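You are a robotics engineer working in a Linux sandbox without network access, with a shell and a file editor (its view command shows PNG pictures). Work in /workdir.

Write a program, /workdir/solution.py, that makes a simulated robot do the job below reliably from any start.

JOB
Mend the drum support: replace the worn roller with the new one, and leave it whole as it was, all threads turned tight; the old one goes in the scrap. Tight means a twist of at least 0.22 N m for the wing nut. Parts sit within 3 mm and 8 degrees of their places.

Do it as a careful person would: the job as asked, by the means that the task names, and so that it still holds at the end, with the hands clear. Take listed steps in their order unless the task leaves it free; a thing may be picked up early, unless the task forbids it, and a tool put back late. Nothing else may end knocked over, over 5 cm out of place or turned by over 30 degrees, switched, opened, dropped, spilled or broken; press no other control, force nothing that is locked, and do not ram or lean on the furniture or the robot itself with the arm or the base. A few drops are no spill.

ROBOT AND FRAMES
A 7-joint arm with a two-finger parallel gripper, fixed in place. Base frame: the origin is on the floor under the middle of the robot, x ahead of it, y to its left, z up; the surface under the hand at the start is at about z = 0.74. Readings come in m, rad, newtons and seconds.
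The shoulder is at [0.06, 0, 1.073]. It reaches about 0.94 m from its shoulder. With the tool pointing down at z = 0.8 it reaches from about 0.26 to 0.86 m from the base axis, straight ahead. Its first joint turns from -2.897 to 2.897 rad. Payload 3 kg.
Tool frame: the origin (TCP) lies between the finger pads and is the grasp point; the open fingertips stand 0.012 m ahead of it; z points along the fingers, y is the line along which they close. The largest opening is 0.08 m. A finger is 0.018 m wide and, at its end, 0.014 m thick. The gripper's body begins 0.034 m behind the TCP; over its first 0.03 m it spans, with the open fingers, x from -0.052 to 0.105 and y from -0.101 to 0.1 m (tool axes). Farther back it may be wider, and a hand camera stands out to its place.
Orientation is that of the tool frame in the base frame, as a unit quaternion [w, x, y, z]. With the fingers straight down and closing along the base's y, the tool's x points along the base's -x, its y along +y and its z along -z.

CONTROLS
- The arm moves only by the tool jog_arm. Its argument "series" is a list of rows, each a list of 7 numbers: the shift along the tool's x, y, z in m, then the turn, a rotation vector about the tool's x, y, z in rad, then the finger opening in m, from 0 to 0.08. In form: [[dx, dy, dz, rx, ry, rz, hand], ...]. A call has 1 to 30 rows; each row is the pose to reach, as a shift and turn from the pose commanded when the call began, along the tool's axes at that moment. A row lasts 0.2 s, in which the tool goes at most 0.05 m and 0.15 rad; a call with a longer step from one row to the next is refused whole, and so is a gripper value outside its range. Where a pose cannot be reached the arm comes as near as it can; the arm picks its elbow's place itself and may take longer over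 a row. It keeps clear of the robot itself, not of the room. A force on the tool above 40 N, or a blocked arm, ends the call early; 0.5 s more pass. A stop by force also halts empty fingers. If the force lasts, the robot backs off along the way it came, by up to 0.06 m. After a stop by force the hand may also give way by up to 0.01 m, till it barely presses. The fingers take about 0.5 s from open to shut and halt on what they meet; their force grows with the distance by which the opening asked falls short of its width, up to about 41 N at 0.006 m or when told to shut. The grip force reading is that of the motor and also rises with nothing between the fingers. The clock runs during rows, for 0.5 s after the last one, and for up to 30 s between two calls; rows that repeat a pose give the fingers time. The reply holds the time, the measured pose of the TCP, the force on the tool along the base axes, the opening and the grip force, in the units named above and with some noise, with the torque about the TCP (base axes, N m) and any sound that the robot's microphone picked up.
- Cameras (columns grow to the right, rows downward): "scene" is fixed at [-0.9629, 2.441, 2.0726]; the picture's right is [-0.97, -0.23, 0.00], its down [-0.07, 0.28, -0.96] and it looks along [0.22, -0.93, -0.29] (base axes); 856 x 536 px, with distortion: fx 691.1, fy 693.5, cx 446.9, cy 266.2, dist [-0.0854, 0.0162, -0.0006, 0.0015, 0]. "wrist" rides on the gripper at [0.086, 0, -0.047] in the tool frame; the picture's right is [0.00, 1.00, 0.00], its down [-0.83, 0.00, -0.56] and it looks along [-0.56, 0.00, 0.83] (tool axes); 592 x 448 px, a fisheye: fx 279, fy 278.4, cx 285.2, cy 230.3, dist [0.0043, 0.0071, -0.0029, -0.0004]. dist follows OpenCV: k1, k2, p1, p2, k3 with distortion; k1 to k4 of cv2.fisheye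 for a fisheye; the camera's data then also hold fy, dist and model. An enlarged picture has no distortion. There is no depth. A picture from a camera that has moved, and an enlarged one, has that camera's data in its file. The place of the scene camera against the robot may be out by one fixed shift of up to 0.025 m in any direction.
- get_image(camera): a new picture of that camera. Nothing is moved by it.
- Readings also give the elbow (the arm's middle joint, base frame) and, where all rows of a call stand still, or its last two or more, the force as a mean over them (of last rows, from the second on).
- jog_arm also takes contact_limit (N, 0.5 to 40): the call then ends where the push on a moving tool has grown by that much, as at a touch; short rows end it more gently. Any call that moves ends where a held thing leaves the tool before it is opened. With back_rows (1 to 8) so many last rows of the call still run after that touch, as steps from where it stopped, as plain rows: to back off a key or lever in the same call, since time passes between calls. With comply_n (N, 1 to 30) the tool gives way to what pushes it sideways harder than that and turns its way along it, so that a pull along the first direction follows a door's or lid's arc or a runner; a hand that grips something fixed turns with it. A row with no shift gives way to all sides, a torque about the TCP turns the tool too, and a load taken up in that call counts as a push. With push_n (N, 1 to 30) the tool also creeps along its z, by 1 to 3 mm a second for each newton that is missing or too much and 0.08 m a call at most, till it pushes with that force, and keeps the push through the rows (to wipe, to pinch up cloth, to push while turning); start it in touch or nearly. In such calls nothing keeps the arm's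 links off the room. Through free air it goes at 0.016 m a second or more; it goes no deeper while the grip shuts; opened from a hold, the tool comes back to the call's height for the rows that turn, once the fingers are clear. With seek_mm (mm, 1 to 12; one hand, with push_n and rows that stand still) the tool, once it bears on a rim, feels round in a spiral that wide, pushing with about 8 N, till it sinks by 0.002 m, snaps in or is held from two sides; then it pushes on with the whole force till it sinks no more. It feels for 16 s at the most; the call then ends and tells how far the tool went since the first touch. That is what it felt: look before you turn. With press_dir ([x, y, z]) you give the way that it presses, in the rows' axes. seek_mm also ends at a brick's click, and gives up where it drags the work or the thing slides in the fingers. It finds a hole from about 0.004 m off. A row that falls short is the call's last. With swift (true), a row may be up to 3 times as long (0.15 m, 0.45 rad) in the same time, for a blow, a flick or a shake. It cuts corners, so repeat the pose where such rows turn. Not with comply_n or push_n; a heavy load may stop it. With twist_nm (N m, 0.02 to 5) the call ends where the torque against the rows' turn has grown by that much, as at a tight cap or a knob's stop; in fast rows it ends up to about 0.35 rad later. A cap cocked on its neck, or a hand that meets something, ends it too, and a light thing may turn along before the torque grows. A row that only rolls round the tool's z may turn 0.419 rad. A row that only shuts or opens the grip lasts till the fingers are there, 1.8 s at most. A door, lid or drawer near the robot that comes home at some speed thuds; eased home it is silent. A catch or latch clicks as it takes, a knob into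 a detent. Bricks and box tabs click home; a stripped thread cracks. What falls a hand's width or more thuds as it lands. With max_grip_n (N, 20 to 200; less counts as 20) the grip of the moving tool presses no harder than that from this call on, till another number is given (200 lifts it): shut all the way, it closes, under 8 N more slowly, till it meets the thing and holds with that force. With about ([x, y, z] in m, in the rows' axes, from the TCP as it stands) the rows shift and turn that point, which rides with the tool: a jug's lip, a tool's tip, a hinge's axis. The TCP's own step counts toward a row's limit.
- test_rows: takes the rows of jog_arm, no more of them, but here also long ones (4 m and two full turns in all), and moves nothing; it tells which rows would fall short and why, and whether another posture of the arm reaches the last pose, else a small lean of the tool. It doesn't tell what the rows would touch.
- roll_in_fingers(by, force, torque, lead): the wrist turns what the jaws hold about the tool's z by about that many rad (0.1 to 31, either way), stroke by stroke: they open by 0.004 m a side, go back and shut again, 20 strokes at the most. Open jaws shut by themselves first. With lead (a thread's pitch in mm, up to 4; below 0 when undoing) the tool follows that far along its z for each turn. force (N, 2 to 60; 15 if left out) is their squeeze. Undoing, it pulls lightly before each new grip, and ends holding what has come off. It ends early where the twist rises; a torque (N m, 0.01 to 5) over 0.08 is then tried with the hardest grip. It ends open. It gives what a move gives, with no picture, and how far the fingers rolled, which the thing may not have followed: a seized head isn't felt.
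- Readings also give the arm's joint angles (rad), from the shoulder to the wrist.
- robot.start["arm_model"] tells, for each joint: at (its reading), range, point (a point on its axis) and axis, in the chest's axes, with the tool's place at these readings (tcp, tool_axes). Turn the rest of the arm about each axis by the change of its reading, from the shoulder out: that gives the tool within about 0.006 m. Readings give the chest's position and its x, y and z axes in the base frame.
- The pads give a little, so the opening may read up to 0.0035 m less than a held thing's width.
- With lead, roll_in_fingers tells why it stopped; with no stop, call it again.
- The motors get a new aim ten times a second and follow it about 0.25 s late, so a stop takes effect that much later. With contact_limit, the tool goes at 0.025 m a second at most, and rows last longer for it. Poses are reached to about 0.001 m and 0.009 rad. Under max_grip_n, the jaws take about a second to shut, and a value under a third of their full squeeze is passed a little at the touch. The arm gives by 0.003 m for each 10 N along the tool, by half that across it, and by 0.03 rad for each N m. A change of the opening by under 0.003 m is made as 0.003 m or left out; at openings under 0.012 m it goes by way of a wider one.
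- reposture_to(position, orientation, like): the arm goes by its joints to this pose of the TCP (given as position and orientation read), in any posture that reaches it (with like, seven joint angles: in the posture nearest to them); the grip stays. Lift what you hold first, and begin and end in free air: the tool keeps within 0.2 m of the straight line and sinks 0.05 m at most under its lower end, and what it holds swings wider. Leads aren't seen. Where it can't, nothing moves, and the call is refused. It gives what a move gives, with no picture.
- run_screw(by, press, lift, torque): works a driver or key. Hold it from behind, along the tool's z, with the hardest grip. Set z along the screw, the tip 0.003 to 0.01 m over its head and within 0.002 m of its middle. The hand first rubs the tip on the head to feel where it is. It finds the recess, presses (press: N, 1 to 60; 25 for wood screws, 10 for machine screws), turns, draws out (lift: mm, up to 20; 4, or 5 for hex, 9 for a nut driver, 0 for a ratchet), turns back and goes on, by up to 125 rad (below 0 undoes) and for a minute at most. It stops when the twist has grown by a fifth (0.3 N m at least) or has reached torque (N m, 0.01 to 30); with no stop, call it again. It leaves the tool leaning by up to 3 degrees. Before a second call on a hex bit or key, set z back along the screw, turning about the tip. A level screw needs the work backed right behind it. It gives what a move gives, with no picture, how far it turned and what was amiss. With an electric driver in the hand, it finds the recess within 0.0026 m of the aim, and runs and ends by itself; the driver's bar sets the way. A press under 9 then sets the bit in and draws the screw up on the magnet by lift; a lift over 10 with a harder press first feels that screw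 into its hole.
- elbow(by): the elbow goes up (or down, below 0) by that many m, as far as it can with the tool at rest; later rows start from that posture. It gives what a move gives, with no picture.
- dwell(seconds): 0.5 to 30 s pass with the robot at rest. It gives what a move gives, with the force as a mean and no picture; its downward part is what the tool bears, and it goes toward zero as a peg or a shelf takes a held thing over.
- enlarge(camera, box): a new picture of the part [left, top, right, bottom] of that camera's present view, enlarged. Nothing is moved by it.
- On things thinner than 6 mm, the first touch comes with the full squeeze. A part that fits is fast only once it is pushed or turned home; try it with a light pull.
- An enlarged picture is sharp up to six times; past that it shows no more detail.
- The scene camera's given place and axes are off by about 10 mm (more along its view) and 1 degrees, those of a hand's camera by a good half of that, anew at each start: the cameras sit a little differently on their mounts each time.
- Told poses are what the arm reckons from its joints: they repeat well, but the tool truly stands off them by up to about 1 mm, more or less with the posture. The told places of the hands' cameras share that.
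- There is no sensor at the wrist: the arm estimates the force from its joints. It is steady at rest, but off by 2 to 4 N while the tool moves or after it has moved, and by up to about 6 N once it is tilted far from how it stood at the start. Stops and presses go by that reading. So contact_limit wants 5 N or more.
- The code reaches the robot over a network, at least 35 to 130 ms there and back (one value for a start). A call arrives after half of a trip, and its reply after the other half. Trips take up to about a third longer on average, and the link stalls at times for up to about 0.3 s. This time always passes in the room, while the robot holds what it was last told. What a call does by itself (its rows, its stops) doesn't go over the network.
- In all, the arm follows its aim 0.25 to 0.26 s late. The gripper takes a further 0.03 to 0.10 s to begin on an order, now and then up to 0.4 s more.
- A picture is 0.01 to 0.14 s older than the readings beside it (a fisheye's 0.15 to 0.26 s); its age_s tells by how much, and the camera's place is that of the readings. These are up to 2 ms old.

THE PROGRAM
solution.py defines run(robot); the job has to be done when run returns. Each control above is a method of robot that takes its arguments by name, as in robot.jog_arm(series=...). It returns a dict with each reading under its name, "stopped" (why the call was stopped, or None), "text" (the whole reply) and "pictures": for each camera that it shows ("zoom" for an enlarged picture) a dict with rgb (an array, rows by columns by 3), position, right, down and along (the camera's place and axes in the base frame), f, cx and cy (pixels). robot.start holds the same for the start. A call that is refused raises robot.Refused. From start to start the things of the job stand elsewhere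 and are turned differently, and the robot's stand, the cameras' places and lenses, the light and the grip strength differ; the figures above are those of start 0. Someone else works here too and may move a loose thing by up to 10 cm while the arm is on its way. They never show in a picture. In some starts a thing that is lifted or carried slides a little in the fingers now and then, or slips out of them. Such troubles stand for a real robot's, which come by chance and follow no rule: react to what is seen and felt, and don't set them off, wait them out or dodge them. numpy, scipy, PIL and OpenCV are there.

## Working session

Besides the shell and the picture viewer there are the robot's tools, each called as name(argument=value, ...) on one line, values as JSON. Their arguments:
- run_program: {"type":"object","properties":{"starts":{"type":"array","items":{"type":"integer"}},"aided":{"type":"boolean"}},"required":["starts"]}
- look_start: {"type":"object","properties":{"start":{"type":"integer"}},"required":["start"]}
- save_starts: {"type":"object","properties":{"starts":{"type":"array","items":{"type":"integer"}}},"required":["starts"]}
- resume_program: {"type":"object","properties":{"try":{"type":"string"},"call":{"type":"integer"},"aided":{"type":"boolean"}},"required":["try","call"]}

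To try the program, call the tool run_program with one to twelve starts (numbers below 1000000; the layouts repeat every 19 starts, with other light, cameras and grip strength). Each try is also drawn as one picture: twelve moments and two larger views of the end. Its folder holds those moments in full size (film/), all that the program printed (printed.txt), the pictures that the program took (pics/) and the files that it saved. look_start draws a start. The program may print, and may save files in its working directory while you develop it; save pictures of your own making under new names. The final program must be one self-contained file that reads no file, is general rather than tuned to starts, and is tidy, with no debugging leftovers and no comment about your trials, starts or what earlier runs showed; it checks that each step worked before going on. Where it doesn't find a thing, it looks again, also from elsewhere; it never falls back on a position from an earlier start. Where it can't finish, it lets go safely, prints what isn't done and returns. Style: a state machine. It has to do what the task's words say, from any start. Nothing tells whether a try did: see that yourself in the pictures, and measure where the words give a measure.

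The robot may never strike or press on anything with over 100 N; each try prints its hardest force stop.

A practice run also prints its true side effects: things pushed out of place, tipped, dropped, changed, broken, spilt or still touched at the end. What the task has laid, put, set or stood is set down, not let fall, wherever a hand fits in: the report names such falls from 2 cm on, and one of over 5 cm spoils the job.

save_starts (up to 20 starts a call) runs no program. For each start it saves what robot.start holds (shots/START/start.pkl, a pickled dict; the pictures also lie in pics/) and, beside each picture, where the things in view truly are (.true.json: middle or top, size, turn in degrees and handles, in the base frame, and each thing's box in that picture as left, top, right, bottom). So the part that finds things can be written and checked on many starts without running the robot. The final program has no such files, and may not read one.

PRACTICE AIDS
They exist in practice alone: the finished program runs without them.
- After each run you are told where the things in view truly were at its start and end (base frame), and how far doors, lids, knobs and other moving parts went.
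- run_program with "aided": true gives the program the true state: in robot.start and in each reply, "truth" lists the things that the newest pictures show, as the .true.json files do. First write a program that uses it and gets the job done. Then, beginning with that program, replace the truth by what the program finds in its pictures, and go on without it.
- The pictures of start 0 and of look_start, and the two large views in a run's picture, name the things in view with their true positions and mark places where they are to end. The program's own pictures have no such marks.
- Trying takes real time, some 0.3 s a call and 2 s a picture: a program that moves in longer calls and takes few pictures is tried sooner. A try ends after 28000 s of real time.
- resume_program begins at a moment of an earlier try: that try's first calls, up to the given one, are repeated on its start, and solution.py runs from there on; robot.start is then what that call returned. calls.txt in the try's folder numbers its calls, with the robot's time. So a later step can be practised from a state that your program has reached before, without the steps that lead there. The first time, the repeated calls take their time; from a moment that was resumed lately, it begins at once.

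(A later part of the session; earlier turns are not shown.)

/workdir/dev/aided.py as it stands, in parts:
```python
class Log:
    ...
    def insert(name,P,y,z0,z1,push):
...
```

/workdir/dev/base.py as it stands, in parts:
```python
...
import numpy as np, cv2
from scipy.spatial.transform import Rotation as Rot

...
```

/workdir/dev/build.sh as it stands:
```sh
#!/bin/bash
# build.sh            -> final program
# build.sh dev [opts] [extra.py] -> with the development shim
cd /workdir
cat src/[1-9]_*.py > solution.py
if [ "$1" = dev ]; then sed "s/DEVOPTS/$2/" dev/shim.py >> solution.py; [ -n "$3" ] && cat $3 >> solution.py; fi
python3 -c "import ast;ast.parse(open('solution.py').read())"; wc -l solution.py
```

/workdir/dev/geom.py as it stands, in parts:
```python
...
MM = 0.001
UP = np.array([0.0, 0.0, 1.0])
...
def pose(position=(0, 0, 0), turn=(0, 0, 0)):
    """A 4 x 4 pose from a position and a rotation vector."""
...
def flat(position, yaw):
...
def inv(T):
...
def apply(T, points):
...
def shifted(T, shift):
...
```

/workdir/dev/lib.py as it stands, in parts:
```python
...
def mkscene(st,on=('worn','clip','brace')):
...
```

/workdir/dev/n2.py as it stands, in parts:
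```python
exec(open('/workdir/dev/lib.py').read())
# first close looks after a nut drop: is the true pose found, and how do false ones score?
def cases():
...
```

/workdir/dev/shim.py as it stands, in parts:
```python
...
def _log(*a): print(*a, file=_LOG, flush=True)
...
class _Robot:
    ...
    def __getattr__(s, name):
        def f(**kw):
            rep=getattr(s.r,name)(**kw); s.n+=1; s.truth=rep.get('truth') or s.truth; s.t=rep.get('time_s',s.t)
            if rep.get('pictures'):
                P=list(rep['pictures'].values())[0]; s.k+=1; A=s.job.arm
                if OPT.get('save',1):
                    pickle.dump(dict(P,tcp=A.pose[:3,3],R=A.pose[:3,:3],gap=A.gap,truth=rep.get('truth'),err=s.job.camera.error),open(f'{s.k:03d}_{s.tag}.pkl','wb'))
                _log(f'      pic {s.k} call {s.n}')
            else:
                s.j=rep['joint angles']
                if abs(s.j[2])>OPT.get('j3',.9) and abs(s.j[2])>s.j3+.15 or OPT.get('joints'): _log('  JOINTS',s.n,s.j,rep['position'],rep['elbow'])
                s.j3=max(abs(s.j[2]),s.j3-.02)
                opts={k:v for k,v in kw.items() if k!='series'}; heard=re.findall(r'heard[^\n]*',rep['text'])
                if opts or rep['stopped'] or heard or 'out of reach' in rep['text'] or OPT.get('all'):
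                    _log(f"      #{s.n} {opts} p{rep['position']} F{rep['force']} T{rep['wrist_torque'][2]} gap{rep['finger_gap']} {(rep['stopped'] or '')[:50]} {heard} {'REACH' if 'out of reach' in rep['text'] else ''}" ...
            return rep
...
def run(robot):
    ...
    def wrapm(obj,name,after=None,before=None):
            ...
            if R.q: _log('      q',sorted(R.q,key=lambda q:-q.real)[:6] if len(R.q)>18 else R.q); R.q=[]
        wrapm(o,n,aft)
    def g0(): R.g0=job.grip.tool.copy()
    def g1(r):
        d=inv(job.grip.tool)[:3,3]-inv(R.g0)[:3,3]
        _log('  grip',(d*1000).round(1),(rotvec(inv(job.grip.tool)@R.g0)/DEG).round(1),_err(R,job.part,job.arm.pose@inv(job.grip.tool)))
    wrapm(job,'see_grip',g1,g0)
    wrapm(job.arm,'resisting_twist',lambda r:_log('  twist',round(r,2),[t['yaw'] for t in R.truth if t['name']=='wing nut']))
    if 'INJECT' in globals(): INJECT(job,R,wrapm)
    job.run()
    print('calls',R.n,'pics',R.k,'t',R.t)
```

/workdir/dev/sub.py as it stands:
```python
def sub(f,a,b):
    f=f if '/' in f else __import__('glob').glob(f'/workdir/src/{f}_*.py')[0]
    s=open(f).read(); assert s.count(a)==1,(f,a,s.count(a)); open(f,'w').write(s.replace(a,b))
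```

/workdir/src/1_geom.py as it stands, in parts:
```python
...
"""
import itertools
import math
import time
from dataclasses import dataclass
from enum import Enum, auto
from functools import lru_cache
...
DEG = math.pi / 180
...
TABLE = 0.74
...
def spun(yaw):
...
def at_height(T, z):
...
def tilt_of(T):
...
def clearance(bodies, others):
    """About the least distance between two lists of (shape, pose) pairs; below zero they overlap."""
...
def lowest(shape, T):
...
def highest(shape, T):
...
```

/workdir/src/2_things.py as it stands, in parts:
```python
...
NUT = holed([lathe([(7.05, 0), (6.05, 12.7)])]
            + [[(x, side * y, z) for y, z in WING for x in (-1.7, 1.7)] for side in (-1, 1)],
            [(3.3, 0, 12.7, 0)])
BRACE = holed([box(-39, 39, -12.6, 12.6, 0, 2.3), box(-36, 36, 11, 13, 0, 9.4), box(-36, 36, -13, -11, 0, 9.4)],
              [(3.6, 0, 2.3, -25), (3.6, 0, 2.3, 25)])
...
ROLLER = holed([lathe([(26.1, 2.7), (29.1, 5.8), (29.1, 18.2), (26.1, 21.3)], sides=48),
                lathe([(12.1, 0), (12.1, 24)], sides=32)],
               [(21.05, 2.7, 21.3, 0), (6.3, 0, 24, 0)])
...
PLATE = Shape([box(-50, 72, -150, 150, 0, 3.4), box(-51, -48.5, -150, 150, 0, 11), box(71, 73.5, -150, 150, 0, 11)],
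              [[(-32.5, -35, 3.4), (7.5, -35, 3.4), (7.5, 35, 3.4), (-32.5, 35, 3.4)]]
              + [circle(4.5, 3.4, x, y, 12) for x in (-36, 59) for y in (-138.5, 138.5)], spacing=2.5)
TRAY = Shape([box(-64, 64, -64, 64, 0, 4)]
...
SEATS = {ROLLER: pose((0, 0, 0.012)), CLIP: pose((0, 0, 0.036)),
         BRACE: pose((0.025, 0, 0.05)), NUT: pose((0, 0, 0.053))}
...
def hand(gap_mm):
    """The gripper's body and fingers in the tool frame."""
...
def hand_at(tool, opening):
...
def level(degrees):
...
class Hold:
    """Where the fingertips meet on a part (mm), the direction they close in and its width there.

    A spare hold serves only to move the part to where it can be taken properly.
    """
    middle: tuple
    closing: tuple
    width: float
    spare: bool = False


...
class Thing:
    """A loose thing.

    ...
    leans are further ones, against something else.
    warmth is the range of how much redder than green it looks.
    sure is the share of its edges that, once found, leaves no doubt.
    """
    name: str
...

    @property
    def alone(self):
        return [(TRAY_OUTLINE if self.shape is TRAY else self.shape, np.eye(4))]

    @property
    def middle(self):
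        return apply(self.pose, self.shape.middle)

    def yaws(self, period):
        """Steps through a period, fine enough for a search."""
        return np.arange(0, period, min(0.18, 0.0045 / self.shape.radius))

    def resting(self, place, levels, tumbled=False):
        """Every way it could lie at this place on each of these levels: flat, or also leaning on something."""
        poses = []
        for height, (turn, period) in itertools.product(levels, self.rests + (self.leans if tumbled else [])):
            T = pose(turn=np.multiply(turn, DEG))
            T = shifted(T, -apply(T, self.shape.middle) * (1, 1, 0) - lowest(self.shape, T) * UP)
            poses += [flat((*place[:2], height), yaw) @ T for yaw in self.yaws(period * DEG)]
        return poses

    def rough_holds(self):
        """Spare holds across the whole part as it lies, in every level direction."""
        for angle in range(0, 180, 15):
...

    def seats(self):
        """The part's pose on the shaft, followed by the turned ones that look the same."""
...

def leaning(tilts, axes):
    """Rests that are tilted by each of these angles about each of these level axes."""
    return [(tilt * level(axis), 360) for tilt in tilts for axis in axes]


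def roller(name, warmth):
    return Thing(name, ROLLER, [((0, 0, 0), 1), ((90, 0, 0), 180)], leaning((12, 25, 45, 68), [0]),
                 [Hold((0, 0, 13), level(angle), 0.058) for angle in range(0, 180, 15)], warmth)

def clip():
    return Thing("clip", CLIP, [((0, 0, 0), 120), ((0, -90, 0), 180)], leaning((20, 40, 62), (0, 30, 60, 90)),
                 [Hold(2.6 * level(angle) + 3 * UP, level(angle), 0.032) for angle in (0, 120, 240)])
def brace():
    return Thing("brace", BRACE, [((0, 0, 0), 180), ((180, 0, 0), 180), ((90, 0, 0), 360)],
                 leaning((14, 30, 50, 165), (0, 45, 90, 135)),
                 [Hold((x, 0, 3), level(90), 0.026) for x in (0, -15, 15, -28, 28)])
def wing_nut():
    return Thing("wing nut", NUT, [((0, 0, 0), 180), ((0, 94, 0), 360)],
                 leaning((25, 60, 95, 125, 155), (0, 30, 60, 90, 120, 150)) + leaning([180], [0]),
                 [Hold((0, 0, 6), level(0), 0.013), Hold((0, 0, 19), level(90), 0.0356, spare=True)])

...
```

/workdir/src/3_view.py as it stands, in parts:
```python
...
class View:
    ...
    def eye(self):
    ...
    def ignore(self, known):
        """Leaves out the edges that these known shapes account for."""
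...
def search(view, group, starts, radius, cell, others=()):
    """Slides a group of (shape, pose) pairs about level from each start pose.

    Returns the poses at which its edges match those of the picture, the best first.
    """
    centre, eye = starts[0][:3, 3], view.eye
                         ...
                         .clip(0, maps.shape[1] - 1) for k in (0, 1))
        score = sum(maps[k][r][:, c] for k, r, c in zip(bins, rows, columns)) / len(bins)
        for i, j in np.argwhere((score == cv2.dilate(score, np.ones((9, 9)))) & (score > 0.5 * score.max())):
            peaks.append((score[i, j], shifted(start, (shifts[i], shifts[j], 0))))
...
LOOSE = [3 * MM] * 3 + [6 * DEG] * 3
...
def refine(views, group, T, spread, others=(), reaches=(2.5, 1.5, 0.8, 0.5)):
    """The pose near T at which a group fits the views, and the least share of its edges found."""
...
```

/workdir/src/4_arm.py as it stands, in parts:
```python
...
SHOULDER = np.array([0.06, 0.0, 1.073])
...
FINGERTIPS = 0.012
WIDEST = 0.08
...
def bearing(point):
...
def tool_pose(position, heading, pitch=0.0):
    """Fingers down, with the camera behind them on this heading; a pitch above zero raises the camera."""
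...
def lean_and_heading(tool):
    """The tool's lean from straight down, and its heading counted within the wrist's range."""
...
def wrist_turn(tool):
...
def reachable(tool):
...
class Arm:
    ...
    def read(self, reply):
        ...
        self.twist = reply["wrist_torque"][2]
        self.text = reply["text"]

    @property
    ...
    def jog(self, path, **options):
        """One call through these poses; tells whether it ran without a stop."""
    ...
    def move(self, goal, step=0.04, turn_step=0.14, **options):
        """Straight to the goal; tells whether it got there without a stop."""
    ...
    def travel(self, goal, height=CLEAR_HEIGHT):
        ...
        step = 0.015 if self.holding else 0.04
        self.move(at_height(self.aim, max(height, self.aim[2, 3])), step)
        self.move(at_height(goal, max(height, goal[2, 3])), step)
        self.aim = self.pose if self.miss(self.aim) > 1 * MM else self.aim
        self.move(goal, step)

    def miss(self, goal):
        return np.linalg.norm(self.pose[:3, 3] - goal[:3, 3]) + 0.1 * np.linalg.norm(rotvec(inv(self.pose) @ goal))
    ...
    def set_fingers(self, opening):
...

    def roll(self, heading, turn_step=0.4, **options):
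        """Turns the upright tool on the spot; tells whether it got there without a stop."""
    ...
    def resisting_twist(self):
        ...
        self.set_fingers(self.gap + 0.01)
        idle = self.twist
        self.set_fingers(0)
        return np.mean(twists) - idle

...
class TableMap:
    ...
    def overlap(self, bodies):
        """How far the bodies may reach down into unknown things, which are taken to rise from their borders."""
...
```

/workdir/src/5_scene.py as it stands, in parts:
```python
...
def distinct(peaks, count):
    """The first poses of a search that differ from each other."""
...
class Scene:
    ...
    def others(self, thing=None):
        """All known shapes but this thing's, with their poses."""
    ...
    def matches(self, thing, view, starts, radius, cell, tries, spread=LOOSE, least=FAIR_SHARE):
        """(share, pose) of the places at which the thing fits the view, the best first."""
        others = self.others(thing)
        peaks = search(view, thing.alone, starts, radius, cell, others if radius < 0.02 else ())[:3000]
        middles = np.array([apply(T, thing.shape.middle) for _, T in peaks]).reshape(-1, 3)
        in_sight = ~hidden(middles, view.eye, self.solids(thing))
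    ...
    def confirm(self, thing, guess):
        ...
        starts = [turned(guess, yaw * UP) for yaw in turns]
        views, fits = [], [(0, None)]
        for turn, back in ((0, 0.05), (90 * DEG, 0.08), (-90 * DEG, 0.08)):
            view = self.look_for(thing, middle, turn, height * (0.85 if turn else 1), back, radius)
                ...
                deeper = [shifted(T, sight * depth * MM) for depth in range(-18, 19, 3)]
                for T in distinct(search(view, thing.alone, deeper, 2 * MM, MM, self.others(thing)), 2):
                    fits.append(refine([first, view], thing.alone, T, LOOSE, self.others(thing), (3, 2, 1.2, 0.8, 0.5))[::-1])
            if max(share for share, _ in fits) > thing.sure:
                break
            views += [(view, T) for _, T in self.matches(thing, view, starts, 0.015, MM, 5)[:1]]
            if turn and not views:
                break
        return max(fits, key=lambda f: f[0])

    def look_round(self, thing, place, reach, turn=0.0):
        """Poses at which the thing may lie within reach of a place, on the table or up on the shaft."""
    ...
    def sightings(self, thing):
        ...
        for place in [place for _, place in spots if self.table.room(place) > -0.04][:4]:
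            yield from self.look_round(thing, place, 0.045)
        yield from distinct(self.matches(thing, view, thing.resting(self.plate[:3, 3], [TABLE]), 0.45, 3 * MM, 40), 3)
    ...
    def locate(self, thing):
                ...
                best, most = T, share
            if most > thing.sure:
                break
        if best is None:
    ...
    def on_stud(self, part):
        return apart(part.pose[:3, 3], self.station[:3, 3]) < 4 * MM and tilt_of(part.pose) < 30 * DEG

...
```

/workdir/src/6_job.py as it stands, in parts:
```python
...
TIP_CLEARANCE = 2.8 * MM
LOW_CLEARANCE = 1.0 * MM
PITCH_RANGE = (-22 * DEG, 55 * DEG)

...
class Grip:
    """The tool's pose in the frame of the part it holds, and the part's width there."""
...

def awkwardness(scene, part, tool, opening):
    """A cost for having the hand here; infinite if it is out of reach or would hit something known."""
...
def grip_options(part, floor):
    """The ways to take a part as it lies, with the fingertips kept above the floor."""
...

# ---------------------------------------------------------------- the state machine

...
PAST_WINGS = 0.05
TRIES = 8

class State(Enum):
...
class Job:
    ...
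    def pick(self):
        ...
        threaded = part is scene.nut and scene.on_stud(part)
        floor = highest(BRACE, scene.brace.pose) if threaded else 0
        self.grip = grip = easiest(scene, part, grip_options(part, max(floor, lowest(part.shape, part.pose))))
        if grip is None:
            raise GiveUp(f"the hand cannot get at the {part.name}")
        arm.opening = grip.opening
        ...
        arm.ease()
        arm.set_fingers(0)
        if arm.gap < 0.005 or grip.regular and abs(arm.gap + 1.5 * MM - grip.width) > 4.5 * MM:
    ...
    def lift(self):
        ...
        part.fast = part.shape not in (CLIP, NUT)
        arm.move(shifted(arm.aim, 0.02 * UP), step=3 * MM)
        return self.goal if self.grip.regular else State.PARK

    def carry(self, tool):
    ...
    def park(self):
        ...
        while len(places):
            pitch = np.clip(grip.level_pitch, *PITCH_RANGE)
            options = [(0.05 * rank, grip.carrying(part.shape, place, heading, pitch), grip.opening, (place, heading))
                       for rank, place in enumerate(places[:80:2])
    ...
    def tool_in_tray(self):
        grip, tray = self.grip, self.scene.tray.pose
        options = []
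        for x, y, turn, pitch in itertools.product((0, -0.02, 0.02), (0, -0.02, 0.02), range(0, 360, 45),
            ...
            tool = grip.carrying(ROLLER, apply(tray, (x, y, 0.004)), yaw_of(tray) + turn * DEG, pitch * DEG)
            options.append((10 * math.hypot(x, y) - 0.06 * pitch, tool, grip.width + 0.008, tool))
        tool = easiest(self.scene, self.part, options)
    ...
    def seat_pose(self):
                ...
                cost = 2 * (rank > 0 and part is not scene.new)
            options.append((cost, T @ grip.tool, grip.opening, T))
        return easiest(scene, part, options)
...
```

View /tmp/m.png

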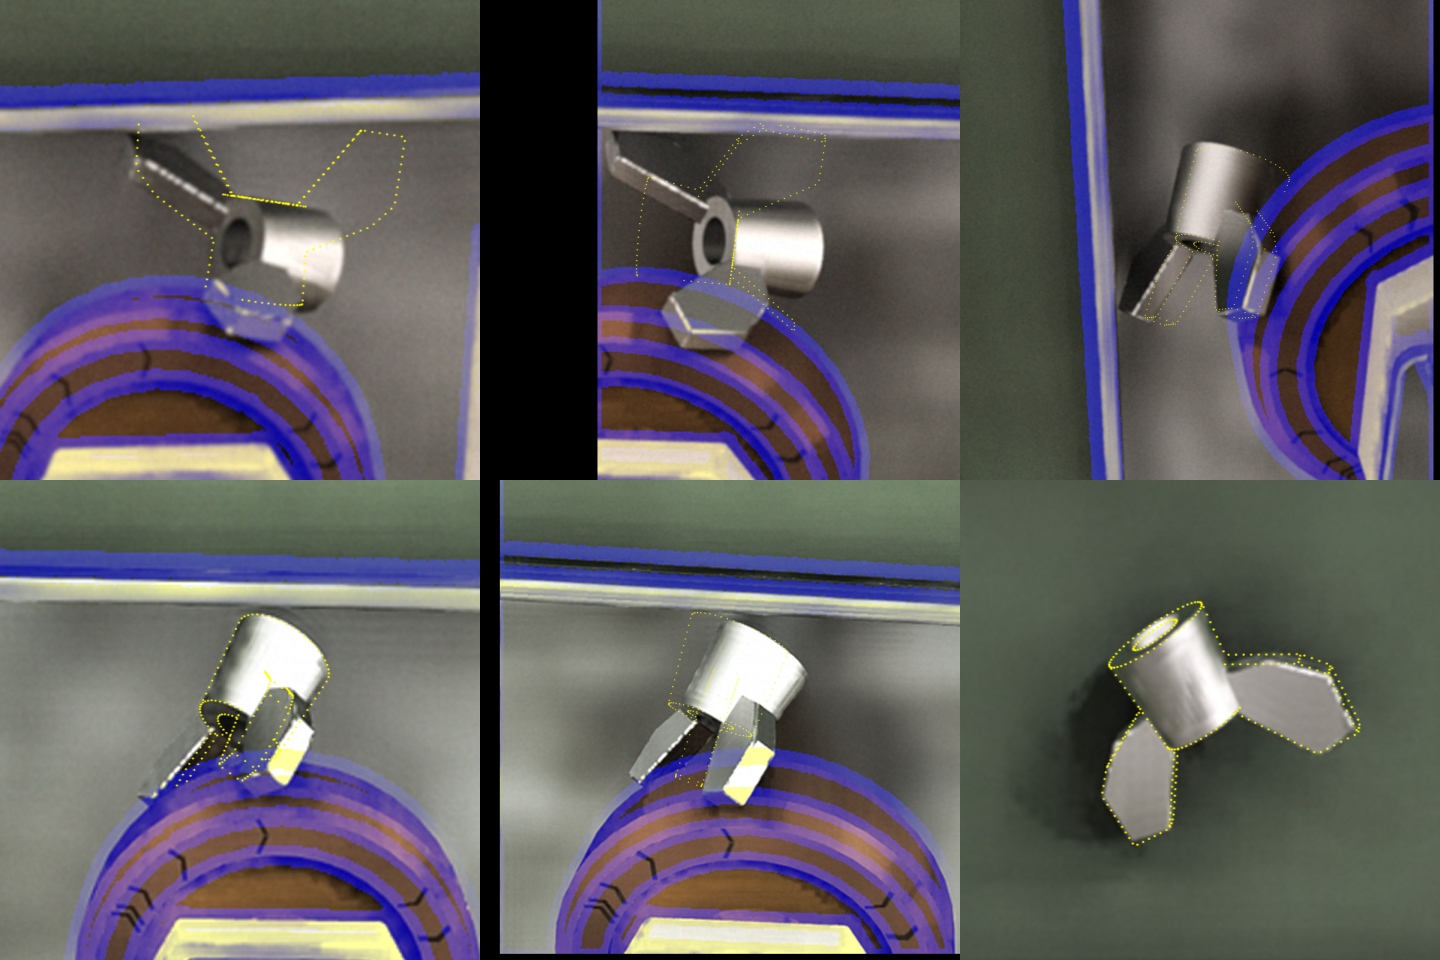

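```bash
cd /workdir && cat > /tmp/e.py <<'EOF'
import sys; sys.path.insert(0,'/workdir/dev')
from sub import sub
sub('2','''              [[(-32.5, -35, 3.4), (7.5, -35, 3.4), (7.5, 35, 3.4), (-32.5, 35, 3.4)]]
''','''              [[(x0, -y, 3.4), (x1, -y, 3.4), (x1, y, 3.4), (x0, y, 3.4)] for x0, x1, y in ((-32.5, 7.5, 35), (-48.4, 70.9, 150))]
''')
sub('2','''def leaning(tilts, axes):
    """Rests that are tilted by each of these angles about each of these level axes."""
    return [(tilt * level(axis), 360) for tilt in tilts for axis in axes]
''','''def leaning(tilts, period, step=16):
    """Rests that are tilted by each of these angles, about level axes spread over the period."""
    return [(tilt * level(axis), 360) for tilt in tilts
            for axis in np.linspace(0, period, max(1, round(period * math.sin(tilt * DEG) / step)), endpoint=False)]
''')
sub('2','leaning((12, 25, 45, 68), [0])','leaning(range(10, 90, 12), 0)')
sub('2','leaning((20, 40, 62), (0, 30, 60, 90))','leaning(range(15, 91, 15), 120)')
sub('2','leaning((14, 30, 50, 165), (0, 45, 90, 135))','leaning((12, 24, 38, 54, 72, 150, 166), 180, 20)')
sub('2','leaning((25, 60, 95, 125, 155), (0, 30, 60, 90, 120, 150)) + leaning([180], [0])','leaning(range(20, 181, 16), 180)')
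sub('2','min(0.18, 0.0045 / self.shape.radius)','min(0.2, 0.0045 / self.shape.radius)')
EOF
python3 /tmp/e.py; python3 dev/n2.py 0.025 > /tmp/o1 &
sed 's/score = sum(maps\[k\]\[r\]\[:, c\] for k, r, c in zip(bins, rows, columns)) \/ len(bins)/weights = (abs(wrap(bins[:, None] - bins, len(maps))) < 2).sum(1) ** -0.7; score = sum(w * maps[k][r][:, c] for w, k, r, c in zip(weights, bins, rows, columns)) \/ weights.sum()/' src/3_view.py > /tmp/3b.py; diff src/3_view.py /tmp/3b.py | wc -l
(head -1 dev/n2.py; echo "exec(open('/tmp/3b.py').read())"; tail -n +2 dev/n2.py) > /tmp/n2b.py; python3 /tmp/n2b.py 0.025 > /tmp/o2; wait; paste -d'\n' /tmp/o1 <(cut -d' ' -f4- /tmp/o2 | sed 's/^/        bal /')
```

```text
4
start36 29 54 5.8s [(0.62, 1, 55)] | bad [(0.5, 7, 84), (0.48, 13, 85)]
        bal 7.8s [(0.62, 1, 55)] | bad [(0.5, 7, 84), (0.46, 27, 84)]
start36 30 54 6.2s [(0.76, 1, 54)] | bad [(0.73, 14, 69), (0.66, 14, 67)]
        bal 8.1s [(0.76, 1, 54)] | bad [(0.73, 14, 69), (0.56, 13, 68)]
start36 31 54 6.1s [(0.91, 1, 53)] | bad [(0.62, 21, 35), (0.56, 3, 21)]
        bal 7.8s [(0.91, 1, 53)] | bad [(0.56, 3, 21), (0.56, 4, 19)]
start36 32 54 5.7s [(0.73, 1, 53)] | bad [(0.59, 10, 80), (0.56, 11, 81)]
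        bal 7.7s [(0.73, 1, 53)] | bad [(0.59, 10, 80), (0.53, 11, 82)]
start36 33 54 5.7s [(0.78, 1, 54)] | bad [(0.51, 14, 69), (0.49, 13, 71)]
        bal 7.6s [(0.78, 1, 54)] | bad [(0.51, 14, 69), (0.51, 13, 69)]
start36 34 54 5.6s [(0.85, 1, 53)] | bad [(0.76, 3, 20), (0.6, 4, 152)]
        bal 7.8s [(0.85, 1, 53)] | bad [(0.74, 3, 20), (0.53, 2, 35)]
start36 35 54 5.7s [] | bad [(0.61, 4, 65), (0.61, 11, 80)]
        bal 7.9s [] | bad [(0.61, 4, 65), (0.55, 11, 83)]
start41 34 54 5.8s [] | bad [(0.54, 9, 82), (0.53, 2, 83)]
        bal 8.0s [(0.39, 1, 53)] | bad [(0.53, 2, 83), (0.51, 11, 86)]
start41 35 54 5.9s [] | bad [(0.69, 20, 51), (0.6, 2, 67)]
        bal 8.0s [] | bad [(0.61, 21, 91), (0.6, 2, 67)]
start41 36 54 5.8s [] | bad [(0.59, 14, 71), (0.56, 12, 96)]
        bal 8.0s [(0.86, 0, 54)] | bad [(0.51, 11, 130), (0.5, 5, 84)]
start41 37 54 5.7s [] | bad [(0.77, 3, 66), (0.63, 10, 108)]
        bal 7.9s [] | bad [(0.66, 3, 67), (0.53, 25, 115)]
start41 38 54 5.7s [] | bad [(0.64, 5, 67), (0.6, 20, 92)]
        bal 7.8s [] | bad [(0.65, 5, 67), (0.58, 2, 67)]
start3 35 94 5.6s [(0.54, 1, 84)] | bad [(0.58, 6, 96), (0.52, 4, 77)]
        bal 7.8s [(0.54, 1, 84)] | bad [(0.58, 6, 96), (0.52, 4, 77)]
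start3 36 94 5.7s [(0.74, 2, 94)] | bad [(0.66, 1, 81), (0.62, 4, 75)]
        bal 7.5s [(0.77, 2, 93)] | bad [(0.75, 5, 95), (0.66, 1, 81)]
start8 26 94 5.8s [(0.68, 2, 97)] | bad [(0.62, 9, 101), (0.6, 5, 95)]
        bal 7.7s [(0.68, 2, 96)] | bad [(0.62, 9, 101), (0.58, 8, 101)]
start8 27 94 6.0s [(0.85, 1, 94)] | bad [(0.68, 6, 100), (0.62, 7, 97)]
        bal 8.0s [(0.86, 2, 92)] | bad [(0.75, 7, 104), (0.69, 6, 103)]
start6 29 0 5.7s [(0.86, 1, 1)] | bad [(0.71, 1, 17), (0.55, 7, 83)]
        bal 7.8s [(0.86, 1, 1)] | bad [(0.55, 1, 12), (0.54, 1, 28)]
start6 30 0 5.7s [(0.91, 1, 0)] | bad [(0.72, 2, 14), (0.72, 1, 15)]
        bal 7.9s [(0.91, 1, 0)] | bad [(0.72, 1, 15), (0.64, 1, 18)]
```

```bash
cd /workdir && python3 - <<'EOF'
import re,glob,collections,numpy as np
D=collections.defaultdict(list)
for f in glob.glob('runs/020_*/trace.txt'):
    for m in re.finditer(r'confirm (\S+) (.*?) \[.*? e\[(.*?)\]',open(f).read()):
        e=np.linalg.norm([float(x) for x in m.group(3).split()]); D[m.group(2),bool(e<4)].append(float(m.group(1)))
for k in sorted(D): v=sorted(D[k]); print(k,len(v),v[:6] if k[1] else v[-6:],np.median(v))
EOF
```

```text
('brace', True) 23 [0.77, 0.79, 0.79, 0.79, 0.8, 0.81] 0.85
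('clip', False) 10 [0.85, 0.85, 0.86, 0.88, 0.91, 0.92] 0.85
('clip', True) 10 [0.71, 0.89, 0.89, 0.9, 0.91, 0.91] 0.91
('new roller', False) 9 [0.24, 0.28, 0.3, 0.31, 0.37, 0.41] 0.28
('new roller', True) 18 [0.68, 0.69, 0.72, 0.75, 0.75, 0.77] 0.81
('scrap tray', True) 8 [0.63, 0.64, 0.66, 0.68, 0.7, 0.7] 0.69
('wing nut', False) 32 [0.49, 0.51, 0.51, 0.52, 0.52, 0.59] 0.425
('wing nut', True) 47 [0.7, 0.71, 0.71, 0.71, 0.72, 0.72] 0.84
('worn roller', True) 15 [0.69, 0.7, 0.77, 0.79, 0.81, 0.84] 0.85
```

```bash
cd /workdir && cat > /tmp/e.py <<'EOF'
import sys,re; sys.path.insert(0,'/workdir/dev')
from sub import sub
# ---- search: directions count alike
sub('3','''        score = sum(maps[k][r][:, c] for k, r, c in zip(bins, rows, columns)) / len(bins)
''','''        counts = np.bincount(bins, minlength=len(maps))
        weights = (counts + np.roll(counts, 1) + np.roll(counts, -1))[bins] ** -0.7
        score = sum(maps[k][r][:, c] * float(w) for k, r, c, w in zip(bins, rows, columns, weights / weights.sum()))
''')
sub('3','''    Returns the poses at which its edges match those of the picture, the best first.
''','''    Returns the poses at which its edges match those of the picture, the best first. Edges that
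    run alike count for less, so that straight lines do not pass for the shape.
''')
open('/workdir/src/3_view.py','a').write('''

def polish(views, group, T, share, others):
    """Refines a doubtful pose again from ones turned a little each way, while that fits better."""
    middle = apply(group[0][1], group[0][0].middle)
    for _ in range(3):
        starts = [T @ pose(middle, turn) @ pose(-middle) for turn in np.vstack([np.eye(3), -np.eye(3)]) * 11 * DEG]
        best, most = max((refine(views, group, start, LOOSE, others) for start in starts), key=lambda f: f[1])
        if most < share + 0.01:
            break
        T, share = best, most
    return T, share
''')
# ---- things
s=open('/workdir/src/2_things.py').read()
s=s.replace('''    """Where the fingertips meet on a part (mm), the direction they close in and its width there.

    A spare hold serves only to move the part to where it can be taken properly.
    """
''','''    """Where the fingertips meet on an upright part (mm), the direction they close in and its width there."""
''').replace("    spare: bool = False\n","")
s=re.sub(r'    def rough_holds\(self\):.*?spare=True\)\n\n','',s,flags=re.S,count=1)
s=s.replace('''[Hold((0, 0, 6), level(0), 0.013), Hold((0, 0, 19), level(90), 0.0356, spare=True)])''','''[Hold((0, 0, 6), level(0), 0.013)])''')
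s=s.replace('''    sure is the share of its edges that, once found, leaves no doubt.
''','''    sure is the share of its edges that leaves no doubt if found where the thing is expected.
''').replace('''    def yaws(self, period):''','''    @property
    def enough(self):
        return self.sure + 0.1 * self.lost

    def yaws(self, period):''')
open('/workdir/src/2_things.py','w').write(s)
# ---- scene
sub('5','''        views, fits = [], [(0, None)]
''','''        others = self.others(thing)
        views, best, most = [], None, 0
''')
sub('5','''                for T in distinct(search(view, thing.alone, deeper, 2 * MM, MM, self.others(thing)), 2):
                    fits.append(refine([first, view], thing.alone, T, LOOSE, self.others(thing), (3, 2, 1.2, 0.8, 0.5))[::-1])
            if max(share for share, _ in fits) > thing.sure:
                break
''','''                for T in distinct(search(view, thing.alone, deeper, 2 * MM, MM, others), 2):
                    T, share = refine([first, view], thing.alone, T, LOOSE, others, (3, 2, 1.2, 0.8, 0.5))
                    if 0.3 < share < 0.75 and tilt_of(T) > 3 * DEG:
                        T, share = polish([first, view], thing.alone, T, share, others)
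                    if share > most and lowest(thing.shape, T) > TABLE - 3.5 * MM:
                        best, most = T, share
            if most > thing.enough:
                break
''')
sub('5','''        return max(fits, key=lambda f: f[0])

''','''        return most, best

''')
sub('5','''            if most > thing.sure:
''','''            if most > thing.enough:
''')
sub('5','yield from self.look_round(thing, place, 0.045)','yield from self.look_round(thing, place, 1.2 * thing.shape.radius)')
sub('5','tilt_of(part.pose) < 30 * DEG','tilt_of(part.pose) < 12 * DEG')
# ---- arm
sub('4','''        self.text = reply["text"]
''','''        self.shoulder_roll = reply["joint angles"][2]
        self.text = reply["text"]
''')
sub('4','''        self.move(at_height(self.aim, max(height, self.aim[2, 3])), step)
''','''        self.move(at_height(self.aim, max(height, self.aim[2, 3])), step)
        if abs(self.shoulder_roll) > 1.4 and not self.holding:
            self.untwist()
''')
sub('4','''    def miss(self, goal):''','''    def untwist(self):
        """Brings a shoulder that has crept round back to its plain posture, high above the table."""
        heading = bearing(self.aim[:3, 3])
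        ready = tool_pose(SHOULDER + 0.45 * spun(heading)[:3, 0], heading)
        self.move(ready)
        x, y, z, w = Rotation.from_matrix(ready[:3, :3]).as_quat().tolist()
        with contextlib.suppress(self.robot.Refused):
            self.read(self.robot.reposture_to(position=ready[:3, 3].tolist(), orientation=[w, x, y, z],
                                              like=[heading, -0.1, 0, 2.1, 0, 1.1, 0]))
        self.aim = self.pose

    def miss(self, goal):''')
sub('4','''    def roll(self, heading''','''    def shut_fingers(self):
        """Shuts the fingers slowly, and once more if the first touch has stopped them."""
        self.opening = 0
        if not self.jog([self.aim], max_grip_n=100):
            self.jog([self.aim])

    def roll(self, heading''')
sub('4','''        idle = self.twist
        self.set_fingers(0)
''','''        idle = self.twist
        self.shut_fingers()
''')
sub('1','import itertools\n','import contextlib\nimport itertools\n')
# ---- job
s=open('/workdir/src/6_job.py').read()
s=s.replace('arm.set_fingers(0)','arm.shut_fingers()')
a=s.index('def awkwardness'); b=s.index('# ---------------------------------------------------------------- the state machine')
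s=s[:a]+'''def awkwardness(scene, part, tool, grip):
    """A cost for coming down to this pose and working the fingers; infinite if that cannot be done."""
    bodies = hand_at(tool, grip.opening)
    if not reachable(tool) or min(lowest(shape, T) for shape, T in bodies) < TABLE - MM:
        return math.inf
    room = math.inf
    for rise, opening in ((0, grip.opening), (0, grip.width), (0.015, grip.opening), (0.035, grip.opening)):
        room = min(room, clearance(hand_at(shifted(tool, rise * UP), opening), scene.others(part)))
        if room < 0.6 * MM:
            return math.inf
    return 1.5 * max(0.0, 1 - room / 0.01) + 15 * scene.table.overlap(bodies)


def easiest(scene, part, options):
    """Of the (cost, tool pose, grip, result) options, the result that is cheapest with its awkwardness."""
    best, least = None, math.inf
    options = [(cost + 0.3 * abs(wrist_turn(tool)), tool, *rest) for cost, tool, *rest in options]
    for cost, tool, grip, result in sorted(options, key=lambda option: option[0]):
        if cost >= least:
            break
        cost += awkwardness(scene, part, tool, grip)
        if cost < least:
            best, least = result, cost
    return best


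def regular_grips(part, floor):
    """The ways to take an upright part by its holds so that it can go onto the shaft."""
    for hold, side in itertools.product(part.holds, (1, -1)):
        closing = side * part.pose[:3, :3] @ hold.closing
        tips = apply(part.pose, np.multiply(hold.middle, MM))
        tips[2] = max(tips[2], floor + TIP_CLEARANCE)
        tool = tool_pose(tips + FINGERTIPS * UP, math.atan2(closing[1], closing[0]) - 90 * DEG)
        grip = Grip(inv(part.pose) @ tool, hold.width, min(WIDEST, hold.width + 0.02))
        at_seat = [reachable(T @ grip.tool) for T in part.seats()]
        if any(at_seat):
            cost = 0.8 * (not at_seat[0] and part.shape is not ROLLER) + 0.02 * math.hypot(*hold.middle[:2])
            yield cost, tool, grip, grip


def pinch(points):
    """How shaky the pads' hold is on these points of the tool frame, and its two sides; None for no hold."""
    within = np.minimum(PAD_WIDTH / 2 - abs(points[:, 0]), FINGERTIPS - points[:, 2])
    sure, maybe = within > 1.2 * MM, within > -1.2 * MM
    if not sure.any():
        return None
    touched = []
    for side in (-1, 1):
        outward = side * points[:, 1]
        touched.append(sure & (outward > outward[maybe].max() - 0.4 * MM))
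        if not touched[-1].any():
            return None
    skew = cdist(points[touched[0], ::2], points[touched[1], ::2]).min()
    bite = min(within[spots].sum() for spots in touched)
    return 0.7 * skew / MM + 2 / (1 + bite / (6 * MM)), points[sure, 1].min(), points[sure, 1].max()


def makeshift_grips(part, floor):
    """The ways to pinch a part however it lies, to take it to a free place and stand it up there."""
    points = apply(part.pose, part.shape.points)
    axis = min(part.pose[:3, :2].T, key=lambda axis: abs(axis[2]))
    for turn, pitch in itertools.product(range(0, 360, 10), (0, -10, 10, -20, 20, 35, 50)):
        heading = math.atan2(axis[1], axis[0]) + turn * DEG
        central = tool_pose(part.middle, heading, pitch * DEG) @ pose(-FINGERTIPS * UP)
        central = shifted(central, (floor - lowest(hand(0), central)) * UP)
        local = apply(inv(central), points)
        if np.ptp(local[:, 1]) > WIDEST - 0.011 or not reachable(central):
            continue
        leaning_cost = abs(pitch * DEG) + 5 * Grip(inv(part.pose) @ central, 0, 0).tilt_left
        for along, rise in itertools.product(np.linspace(-1, 1, 15), (0.8, 4.6, 8.5, 13, 19)):
            shift = along * part.shape.radius * spun(heading)[:3, 0] + rise * MM * UP
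            hold = pinch(local - shift @ central[:3, :3])
            if hold and hold[0] < 6:
                shakiness, left, right = hold
                tool = shifted(central, shift) @ pose((0, (left + right) / 2, 0))
                opening = min(WIDEST, 2 * abs(local[:, 1] - (left + right) / 2).max() + 0.011)
                grip = Grip(inv(part.pose) @ tool, right - left, opening, regular=False)
                yield shakiness + leaning_cost + 0.4 * abs(along), tool, grip, grip


'''+s[b:]
a=s.index('    @property\n    def level_pitch'); b=s.index('def awkwardness')
s=s[:a]+'''    @property
    def level_pitch(self):
        """The tool's pitch at which the part is most nearly upright."""
        up = self.tool[2, :3]
        return math.atan2(up[0], -up[2])

    @property
    def best_pitch(self):
        return np.clip(self.level_pitch, *PITCH_RANGE)

    @property
    def tilt_left(self):
        return tilt_of(tool_pose((0, 0, 0), 0, self.best_pitch) @ inv(self.tool))

    def carrying(self, shape, place, heading, pitch):
        """The tool pose that has the part's middle over the place, and the part or the fingers down on it."""
        tool = tool_pose((0, 0, 0), heading, pitch)
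        part = tool @ inv(self.tool)
        low = min(lowest(shape, part), lowest(hand(0), tool))
        return shifted(tool, place - apply(part, shape.middle) * (1, 1, 0) - low * UP)


'''+s[b:]
s=s.replace('LOW_CLEARANCE = 1.0 * MM\n','PAD_WIDTH = 0.018\n')
open('/workdir/src/6_job.py','w').write(s)
sub('1','from scipy.spatial.transform','from scipy.spatial.distance import cdist\nfrom scipy.spatial.transform')
sub('6','''        floor = highest(BRACE, scene.brace.pose) if threaded else 0
        self.grip = grip = easiest(scene, part, grip_options(part, max(floor, lowest(part.shape, part.pose))))
        if grip is None:
''','''        floor = highest(BRACE, scene.brace.pose) if threaded else max(TABLE, lowest(part.shape, part.pose))
        upright = threaded or tilt_of(part.pose) < 4 * DEG
        self.grip = grip = (upright and easiest(scene, part, regular_grips(part, floor))
                            or easiest(scene, part, makeshift_grips(part, floor)))
        if grip is None:
''')
sub('6','''        arm.move(shifted(arm.aim, 0.02 * UP), step=3 * MM)
        return self.goal if self.grip.regular else State.PARK
''','''        way = 0.02 * UP if self.grip.regular else self.way_out()
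        arm.move(shifted(arm.aim, way), step=3 * MM)
        return self.goal if self.grip.regular else State.PARK

    def way_out(self):
        """The shift, straight up or slanted, that lifts a fallen part best clear of what is beside it."""
        bodies = [(self.part.shape, self.part.pose)] + hand_at(self.arm.aim, self.grip.width)

        def room(way):
            return min(clearance([(shape, shifted(T, way * share)) for shape, T in bodies], self.scene.others(self.part))
                       for share in (0.25, 0.5, 0.75, 1))

        ways = [0.02 * UP + out * level(angle) for out in (0.012, 0.03) for angle in range(0, 360, 45)]
        return 0.02 * UP if room(0.02 * UP) > -0.5 * MM else max(ways, key=room)
''')
sub('6','''            pitch = np.clip(grip.level_pitch, *PITCH_RANGE)
            options = [(0.05 * rank, grip.carrying(part.shape, place, heading, pitch), grip.opening, (place, heading))''','''            pitch = grip.best_pitch
            options = [(0.05 * rank, grip.carrying(part.shape, place, heading, pitch), grip, (place, heading))''')
sub('6','''                pitch = np.clip(grip.level_pitch, *PITCH_RANGE)
''','''                pitch = grip.best_pitch
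''')
sub('6','''        grip, tray = self.grip, self.scene.tray.pose
''','''        grip, tray = replace(self.grip, opening=self.grip.width + 0.008), self.scene.tray.pose
''')
sub('6','tool, grip.width + 0.008, tool))','tool, grip, tool))')
sub('6','T @ grip.tool, grip.opening, T))','T @ grip.tool, grip, T))')
sub('1','import dataclass\n','import dataclass, replace\n')
sub('6','TRIES = 8','TRIES = 12')
sub('/workdir/dev/shim.py','''f"      #{s.n} {opts}''','''f"      #{s.n} t{s.t} {opts}''')
sub('/workdir/dev/shim.py',"OPT.get('j3',.9)","OPT.get('j3',1.3)")
sub('/workdir/dev/shim.py',"    if 'INJECT' in","    wrapm(job.arm,'untwist',lambda r:_log('  UNTWIST',R.j,job.arm.pose[:3,3].round(3)))\n    if 'INJECT' in")
EOF
python3 /tmp/e.py && cat > dev/g1.py <<'EOF'
exec(open('/workdir/dev/lib.py').read())
st=flat((.66,-.03,.74),0)
def show(sc,part,name):
    part.lost=False; part.seat=st@SEATS[part.shape]; t=time.time()
    fl=max(TABLE,lowest(part.shape,part.pose)); O=list(makeshift_grips(part,fl)); t1=time.time()-t
    g=easiest(sc,part,O)
    if g is None: print(name,len(O),'NONE',round(time.time()-t,1)); return
    T=part.pose@g.tool; c=[o[0] for o in O if o[2] is g][0]; lean,h=lean_and_heading(T)
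    print(f'{name}: n{len(O)} {t1:.1f}/{time.time()-t:.1f}s cost{c:.1f} w{g.width*1e3:.1f} op{g.opening*1e3:.0f} pitch{lean@T[:3,1]/DEG:.0f} turn{wrist_turn(T)/DEG:.0f} level{g.level_pitch/DEG:.0f} left{g.tilt_left/DEG:.0f} tip{(lowest(hand(0),T)-fl)*1e3:.1f} tcp{(g.tool[:3,3]*1e3).round()}')
def lie(part,turn,xy,z,yaw):
    T=pose(turn=np.multiply(turn,DEG)); T=shifted(T,-apply(T,part.shape.middle)*(1,1,0)-lowest(part.shape,T)*UP); part.pose=flat((*xy,z),yaw*DEG)@T
sc=mkscene(st); sc.table=type('T',(),{'room':lambda s,p:1,'overlap':lambda s,b:0})(); n=sc.nut
for yaw in (0,90,180): lie(n,(0,94,0),(.5,-.1),.74,yaw); show(sc,n,f'flat {yaw}')
lie(n,(53,0,0),(.5,-.1),.74,30); show(sc,n,'wing down')
lie(n,(180,0,0),(.5,-.1),.74,30); show(sc,n,'upside down')
lie(n,(0,0,0),(.6197,-.0192),.7434,116); show(sc,n,'upright by roller')
lie(n,(0,94,0),(.64,.02),.7434,116); show(sc,n,'flat on plate')
__name__='x'; exec(open('/workdir/dev/n2.py').read())
for run,k,st,v,N in cases():
    if (run[4:],k) in (('start36',31),('start41',36)):
        sc=mkscene(st); sc.table=type('T',(),{'room':lambda s,p:1,'overlap':lambda s,b:0})(); n=sc.nut; v.ignore(sc.others(n))
        n.pose=sc.matches(n,v,n.resting(np.array(N['centre']),[.742],True),.01,MM,30)[0][1]; show(sc,n,run+f' tilt{tilt_of(n.pose)/DEG:.0f}')
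st=flat((.66,-.03,.74),0); sc=mkscene(st,()); sc.table=type('T',(),{'room':lambda s,p:1,'overlap':lambda s,b:0})()
lie(sc.new,(12,0,0),(.6,-.09),.74,90); show(sc,sc.new,'roller on rim'); sc.new.lost=True
lie(sc.new,(90,0,0),(.5,-.09),.74,20); show(sc,sc.new,'roller on edge'); sc.new.lost=True
lie(sc.clip,(18,0,0),(.6,-.09),.74,90); show(sc,sc.clip,'clip on rim'); sc.clip.lost=True
lie(sc.brace,(0,10,0),(.59,-.09),.74,180); show(sc,sc.brace,'brace on rim')
lie(sc.brace,(180,0,0),(.5,-.09),.74,30); show(sc,sc.brace,'brace upside down')
EOF
python3 dev/g1.py
```

```text
flat 0: n1233 0.5/0.7s cost3.6 w14.0 op47 pitch50 turn13 level-44 left22 tip0.8 tcp[-8.  0. -1.]
flat 90: n1324 0.5/0.5s cost2.2 w35.6 op47 pitch-20 turn-78 level74 left19 tip0.8 tcp[-9.  0. 15.]
flat 180: n1235 0.5/0.5s cost2.2 w35.6 op47 pitch-20 turn13 level74 left19 tip0.8 tcp[-9.  0. 15.]
wing down: n2452 0.6/0.7s cost0.1 w3.4 op25 pitch0 turn133 level53 left0 tip19.0 tcp[-0. 15. 23.]
upside down: n3246 0.6/0.8s cost9.7 w14.0 op32 pitch-20 turn-17 level160 left105 tip13.0 tcp[-1. -1. -4.]
upright by roller: n2005 0.6/1.8s cost0.6 w3.4 op25 pitch0 turn29 level-0 left0 tip19.0 tcp[-0. 15. 31.]
flat on plate 1316 NONE 7.5
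020_start36 tilt53: n1961 0.6/9.2s cost7.8 w10.9 op58 pitch-0 turn-31 level-12 left53 tip19.0 tcp[-10.  16.  19.]
020_start41 tilt56: n2161 0.6/1.8s cost2.3 w3.8 op27 pitch-0 turn153 level55 left6 tip19.0 tcp[-2. 23.  9.]
roller on rim: n4264 1.0/1.3s cost0.2 w58.2 op69 pitch-0 turn10 level-12 left0 tip0.8 tcp[0. 8. 9.]
roller on edge: n2115 0.9/1.0s cost1.7 w58.2 op69 pitch-20 turn122 level70 left15 tip13.0 tcp[ 0. -2. 16.]
clip on rim: n1594 0.5/0.6s cost0.4 w31.8 op43 pitch-0 turn10 level-18 left0 tip0.8 tcp[ 3. 10.  4.]
brace on rim: n711 0.3/0.3s cost0.1 w26.0 op37 pitch-0 turn10 level10 left0 tip0.8 tcp[-0.  0.  6.]
brace upside down: n240 0.2/0.2s cost9.7 w26.0 op37 pitch-20 turn42 level160 left105 tip0.8 tcp[-4. -0. -6.]
```

```bash
cd /workdir && cat > /tmp/e.py <<'EOF'
import sys,re; sys.path.insert(0,'/workdir/dev')
from sub import sub
sub('6','            if hold and hold[0] < 6:\n','            if hold:\n')
sub('6','return 0.7 * skew / MM + 2 / (1 + bite / (6 * MM)), points','return min(0.7 * skew / MM, 6) + 2 / (1 + bite / (6 * MM)), points')
sub('6','if arm.gap < 0.005 or grip.regular','if arm.gap < EMPTY or grip.regular')
sub('4','if self.holding and self.gap < 0.004:','if self.holding and self.gap < EMPTY:')
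sub('4','WIDEST = 0.08\n','WIDEST = 0.08\nEMPTY = 0.001\n')
sub('6','yield shakiness + leaning_cost + 0.4 * abs(along), tool','yield shakiness + leaning_cost + 0.4 * abs(along) + (grip.width < 0.006), tool')
EOF
python3 /tmp/e.py; sed -n '1,12p' dev/g1.py > dev/g2.py; cat >> dev/g2.py <<'EOF'
rng=np.random.default_rng(int(sys.argv[1])); k=0
while k<9:
    xy=np.array([.66+rng.uniform(-.04,.03),-.03+rng.uniform(-.06,.08)]); turn=[(0,0,0),(0,94,0),(53,0,0)][k%3]
    lie(n,turn,xy,.7434,rng.uniform(0,360))
    if clearance([(NUT,shifted(n.pose,.0005*UP))],sc.others(n))<0: continue
    k+=1; show(sc,n,f'{turn} {((xy-(.66,-.03))*1000).round()}')
EOF
python3 dev/g2.py 1 > /tmp/o1 & python3 dev/g2.py 2; wait; cat /tmp/o1
```

```text
(0, 0, 0) [-27. -52.]: n3388 0.6/1.5s cost0.4 w35.6 op47 pitch-0 turn-73 level-0 left0 tip19.0 tcp[ 0.  0. 31.]
(0, 94, 0) [ 4. 75.]: n1424 0.5/2.0s cost4.8 w35.6 op47 pitch10 turn62 level104 left49 tip0.8 tcp[-8.  0. 18.]
(53, 0, 0) [-13. -34.]: n2355 0.6/1.9s cost3.6 w3.4 op25 pitch10 turn42 level-43 left21 tip19.0 tcp[ 0. 24. 13.]
(0, 0, 0) [-4. 65.]: n3511 0.7/3.7s cost0.8 w35.6 op47 pitch10 turn-85 level10 left0 tip19.0 tcp[-4.  0. 32.]
(0, 94, 0) [-18.  69.]: n1537 0.5/1.1s cost3.4 w36.5 op48 pitch-20 turn-5 level74 left21 tip0.8 tcp[-10.   1.  21.]
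(53, 0, 0) [  9. -45.]: n2566 0.6/1.6s cost1.2 w12.3 op25 pitch35 turn-45 level-18 left0 tip4.6 tcp[ 0.  2. 21.]
(0, 0, 0) [-26.  64.]: n3144 0.6/1.4s cost0.4 w35.6 op47 pitch0 turn61 level-0 left0 tip19.0 tcp[ 0.  0. 31.]
(0, 94, 0) [19. 30.]: n1534 0.6/4.5s cost6.9 w10.1 op66 pitch20 turn104 level-75 left63 tip0.8 tcp[-10. -18.  21.]
(53, 0, 0) [-9. 65.]: n2629 0.6/1.0s cost1.1 w3.4 op25 pitch-0 turn-52 level53 left0 tip19.0 tcp[-0. 15. 23.]
(0, 0, 0) [-4. 73.]: n3102 0.6/1.3s cost0.4 w35.6 op47 pitch0 turn48 level-0 left0 tip19.0 tcp[ 0. -0. 31.]
(0, 94, 0) [ 26. -16.] 1468 NONE 7.5
(53, 0, 0) [-38.  45.]: n2685 0.6/1.2s cost1.1 w3.4 op25 pitch-0 turn-78 level53 left0 tip19.0 tcp[ 0. 15. 23.]
(0, 0, 0) [-17.  50.]: n3388 0.7/2.5s cost0.4 w35.6 op47 pitch-0 turn-73 level-0 left0 tip19.0 tcp[ 0.  0. 31.]
(0, 94, 0) [ -8. -41.]: n1509 0.5/3.7s cost8.1 w11.7 op52 pitch-10 turn33 level88 left65 tip0.8 tcp[-8. 16. 18.]
(53, 0, 0) [27. 41.]: n2582 0.6/2.8s cost1.8 w3.4 op25 pitch35 turn103 level-18 left0 tip19.0 tcp[ 0. 13. 30.]
(0, 0, 0) [ -4. -44.]: n3096 0.6/3.0s cost0.3 w35.6 op47 pitch0 turn52 level-0 left0 tip13.0 tcp[ 6.  0. 25.]
(0, 94, 0) [-36.  30.] 1570 NONE 9.1
(53, 0, 0) [-30.  55.]: n2658 0.6/2.8s cost2.2 w3.4 op25 pitch35 turn153 level-18 left0 tip19.0 tcp[-0. 11. 32.]
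```

```bash
cd /workdir && dev/build.sh dev "save=1,drops=dict(wing=1,brace=1,clip=1,worn=1,new=1)" dev/inj_drop.py; cat > dev/sum.sh <<'EOF'
#!/bin/bash
# one line a drop: how the part was found and held
for r in "$@"; do echo "== $r"; awk '/INJECTED|MISHAP/{n=1} /^next_step/{n=0} n' runs/$r/trace.txt | grep "INJECT\|confirm\|held \|MISHAP\|UNTW" | grep -v "slipped out\|#" | sed 's/  */ /g; s/ dyaw[^ ]*//; s/ yaw[-0-9]*//; s/INJECTED DROP at.*/DROP/' | cut -c1-110 | head -${N:-40}; done
EOF
chmod +x dev/sum.sh
```

```text
1695 solution.py
```

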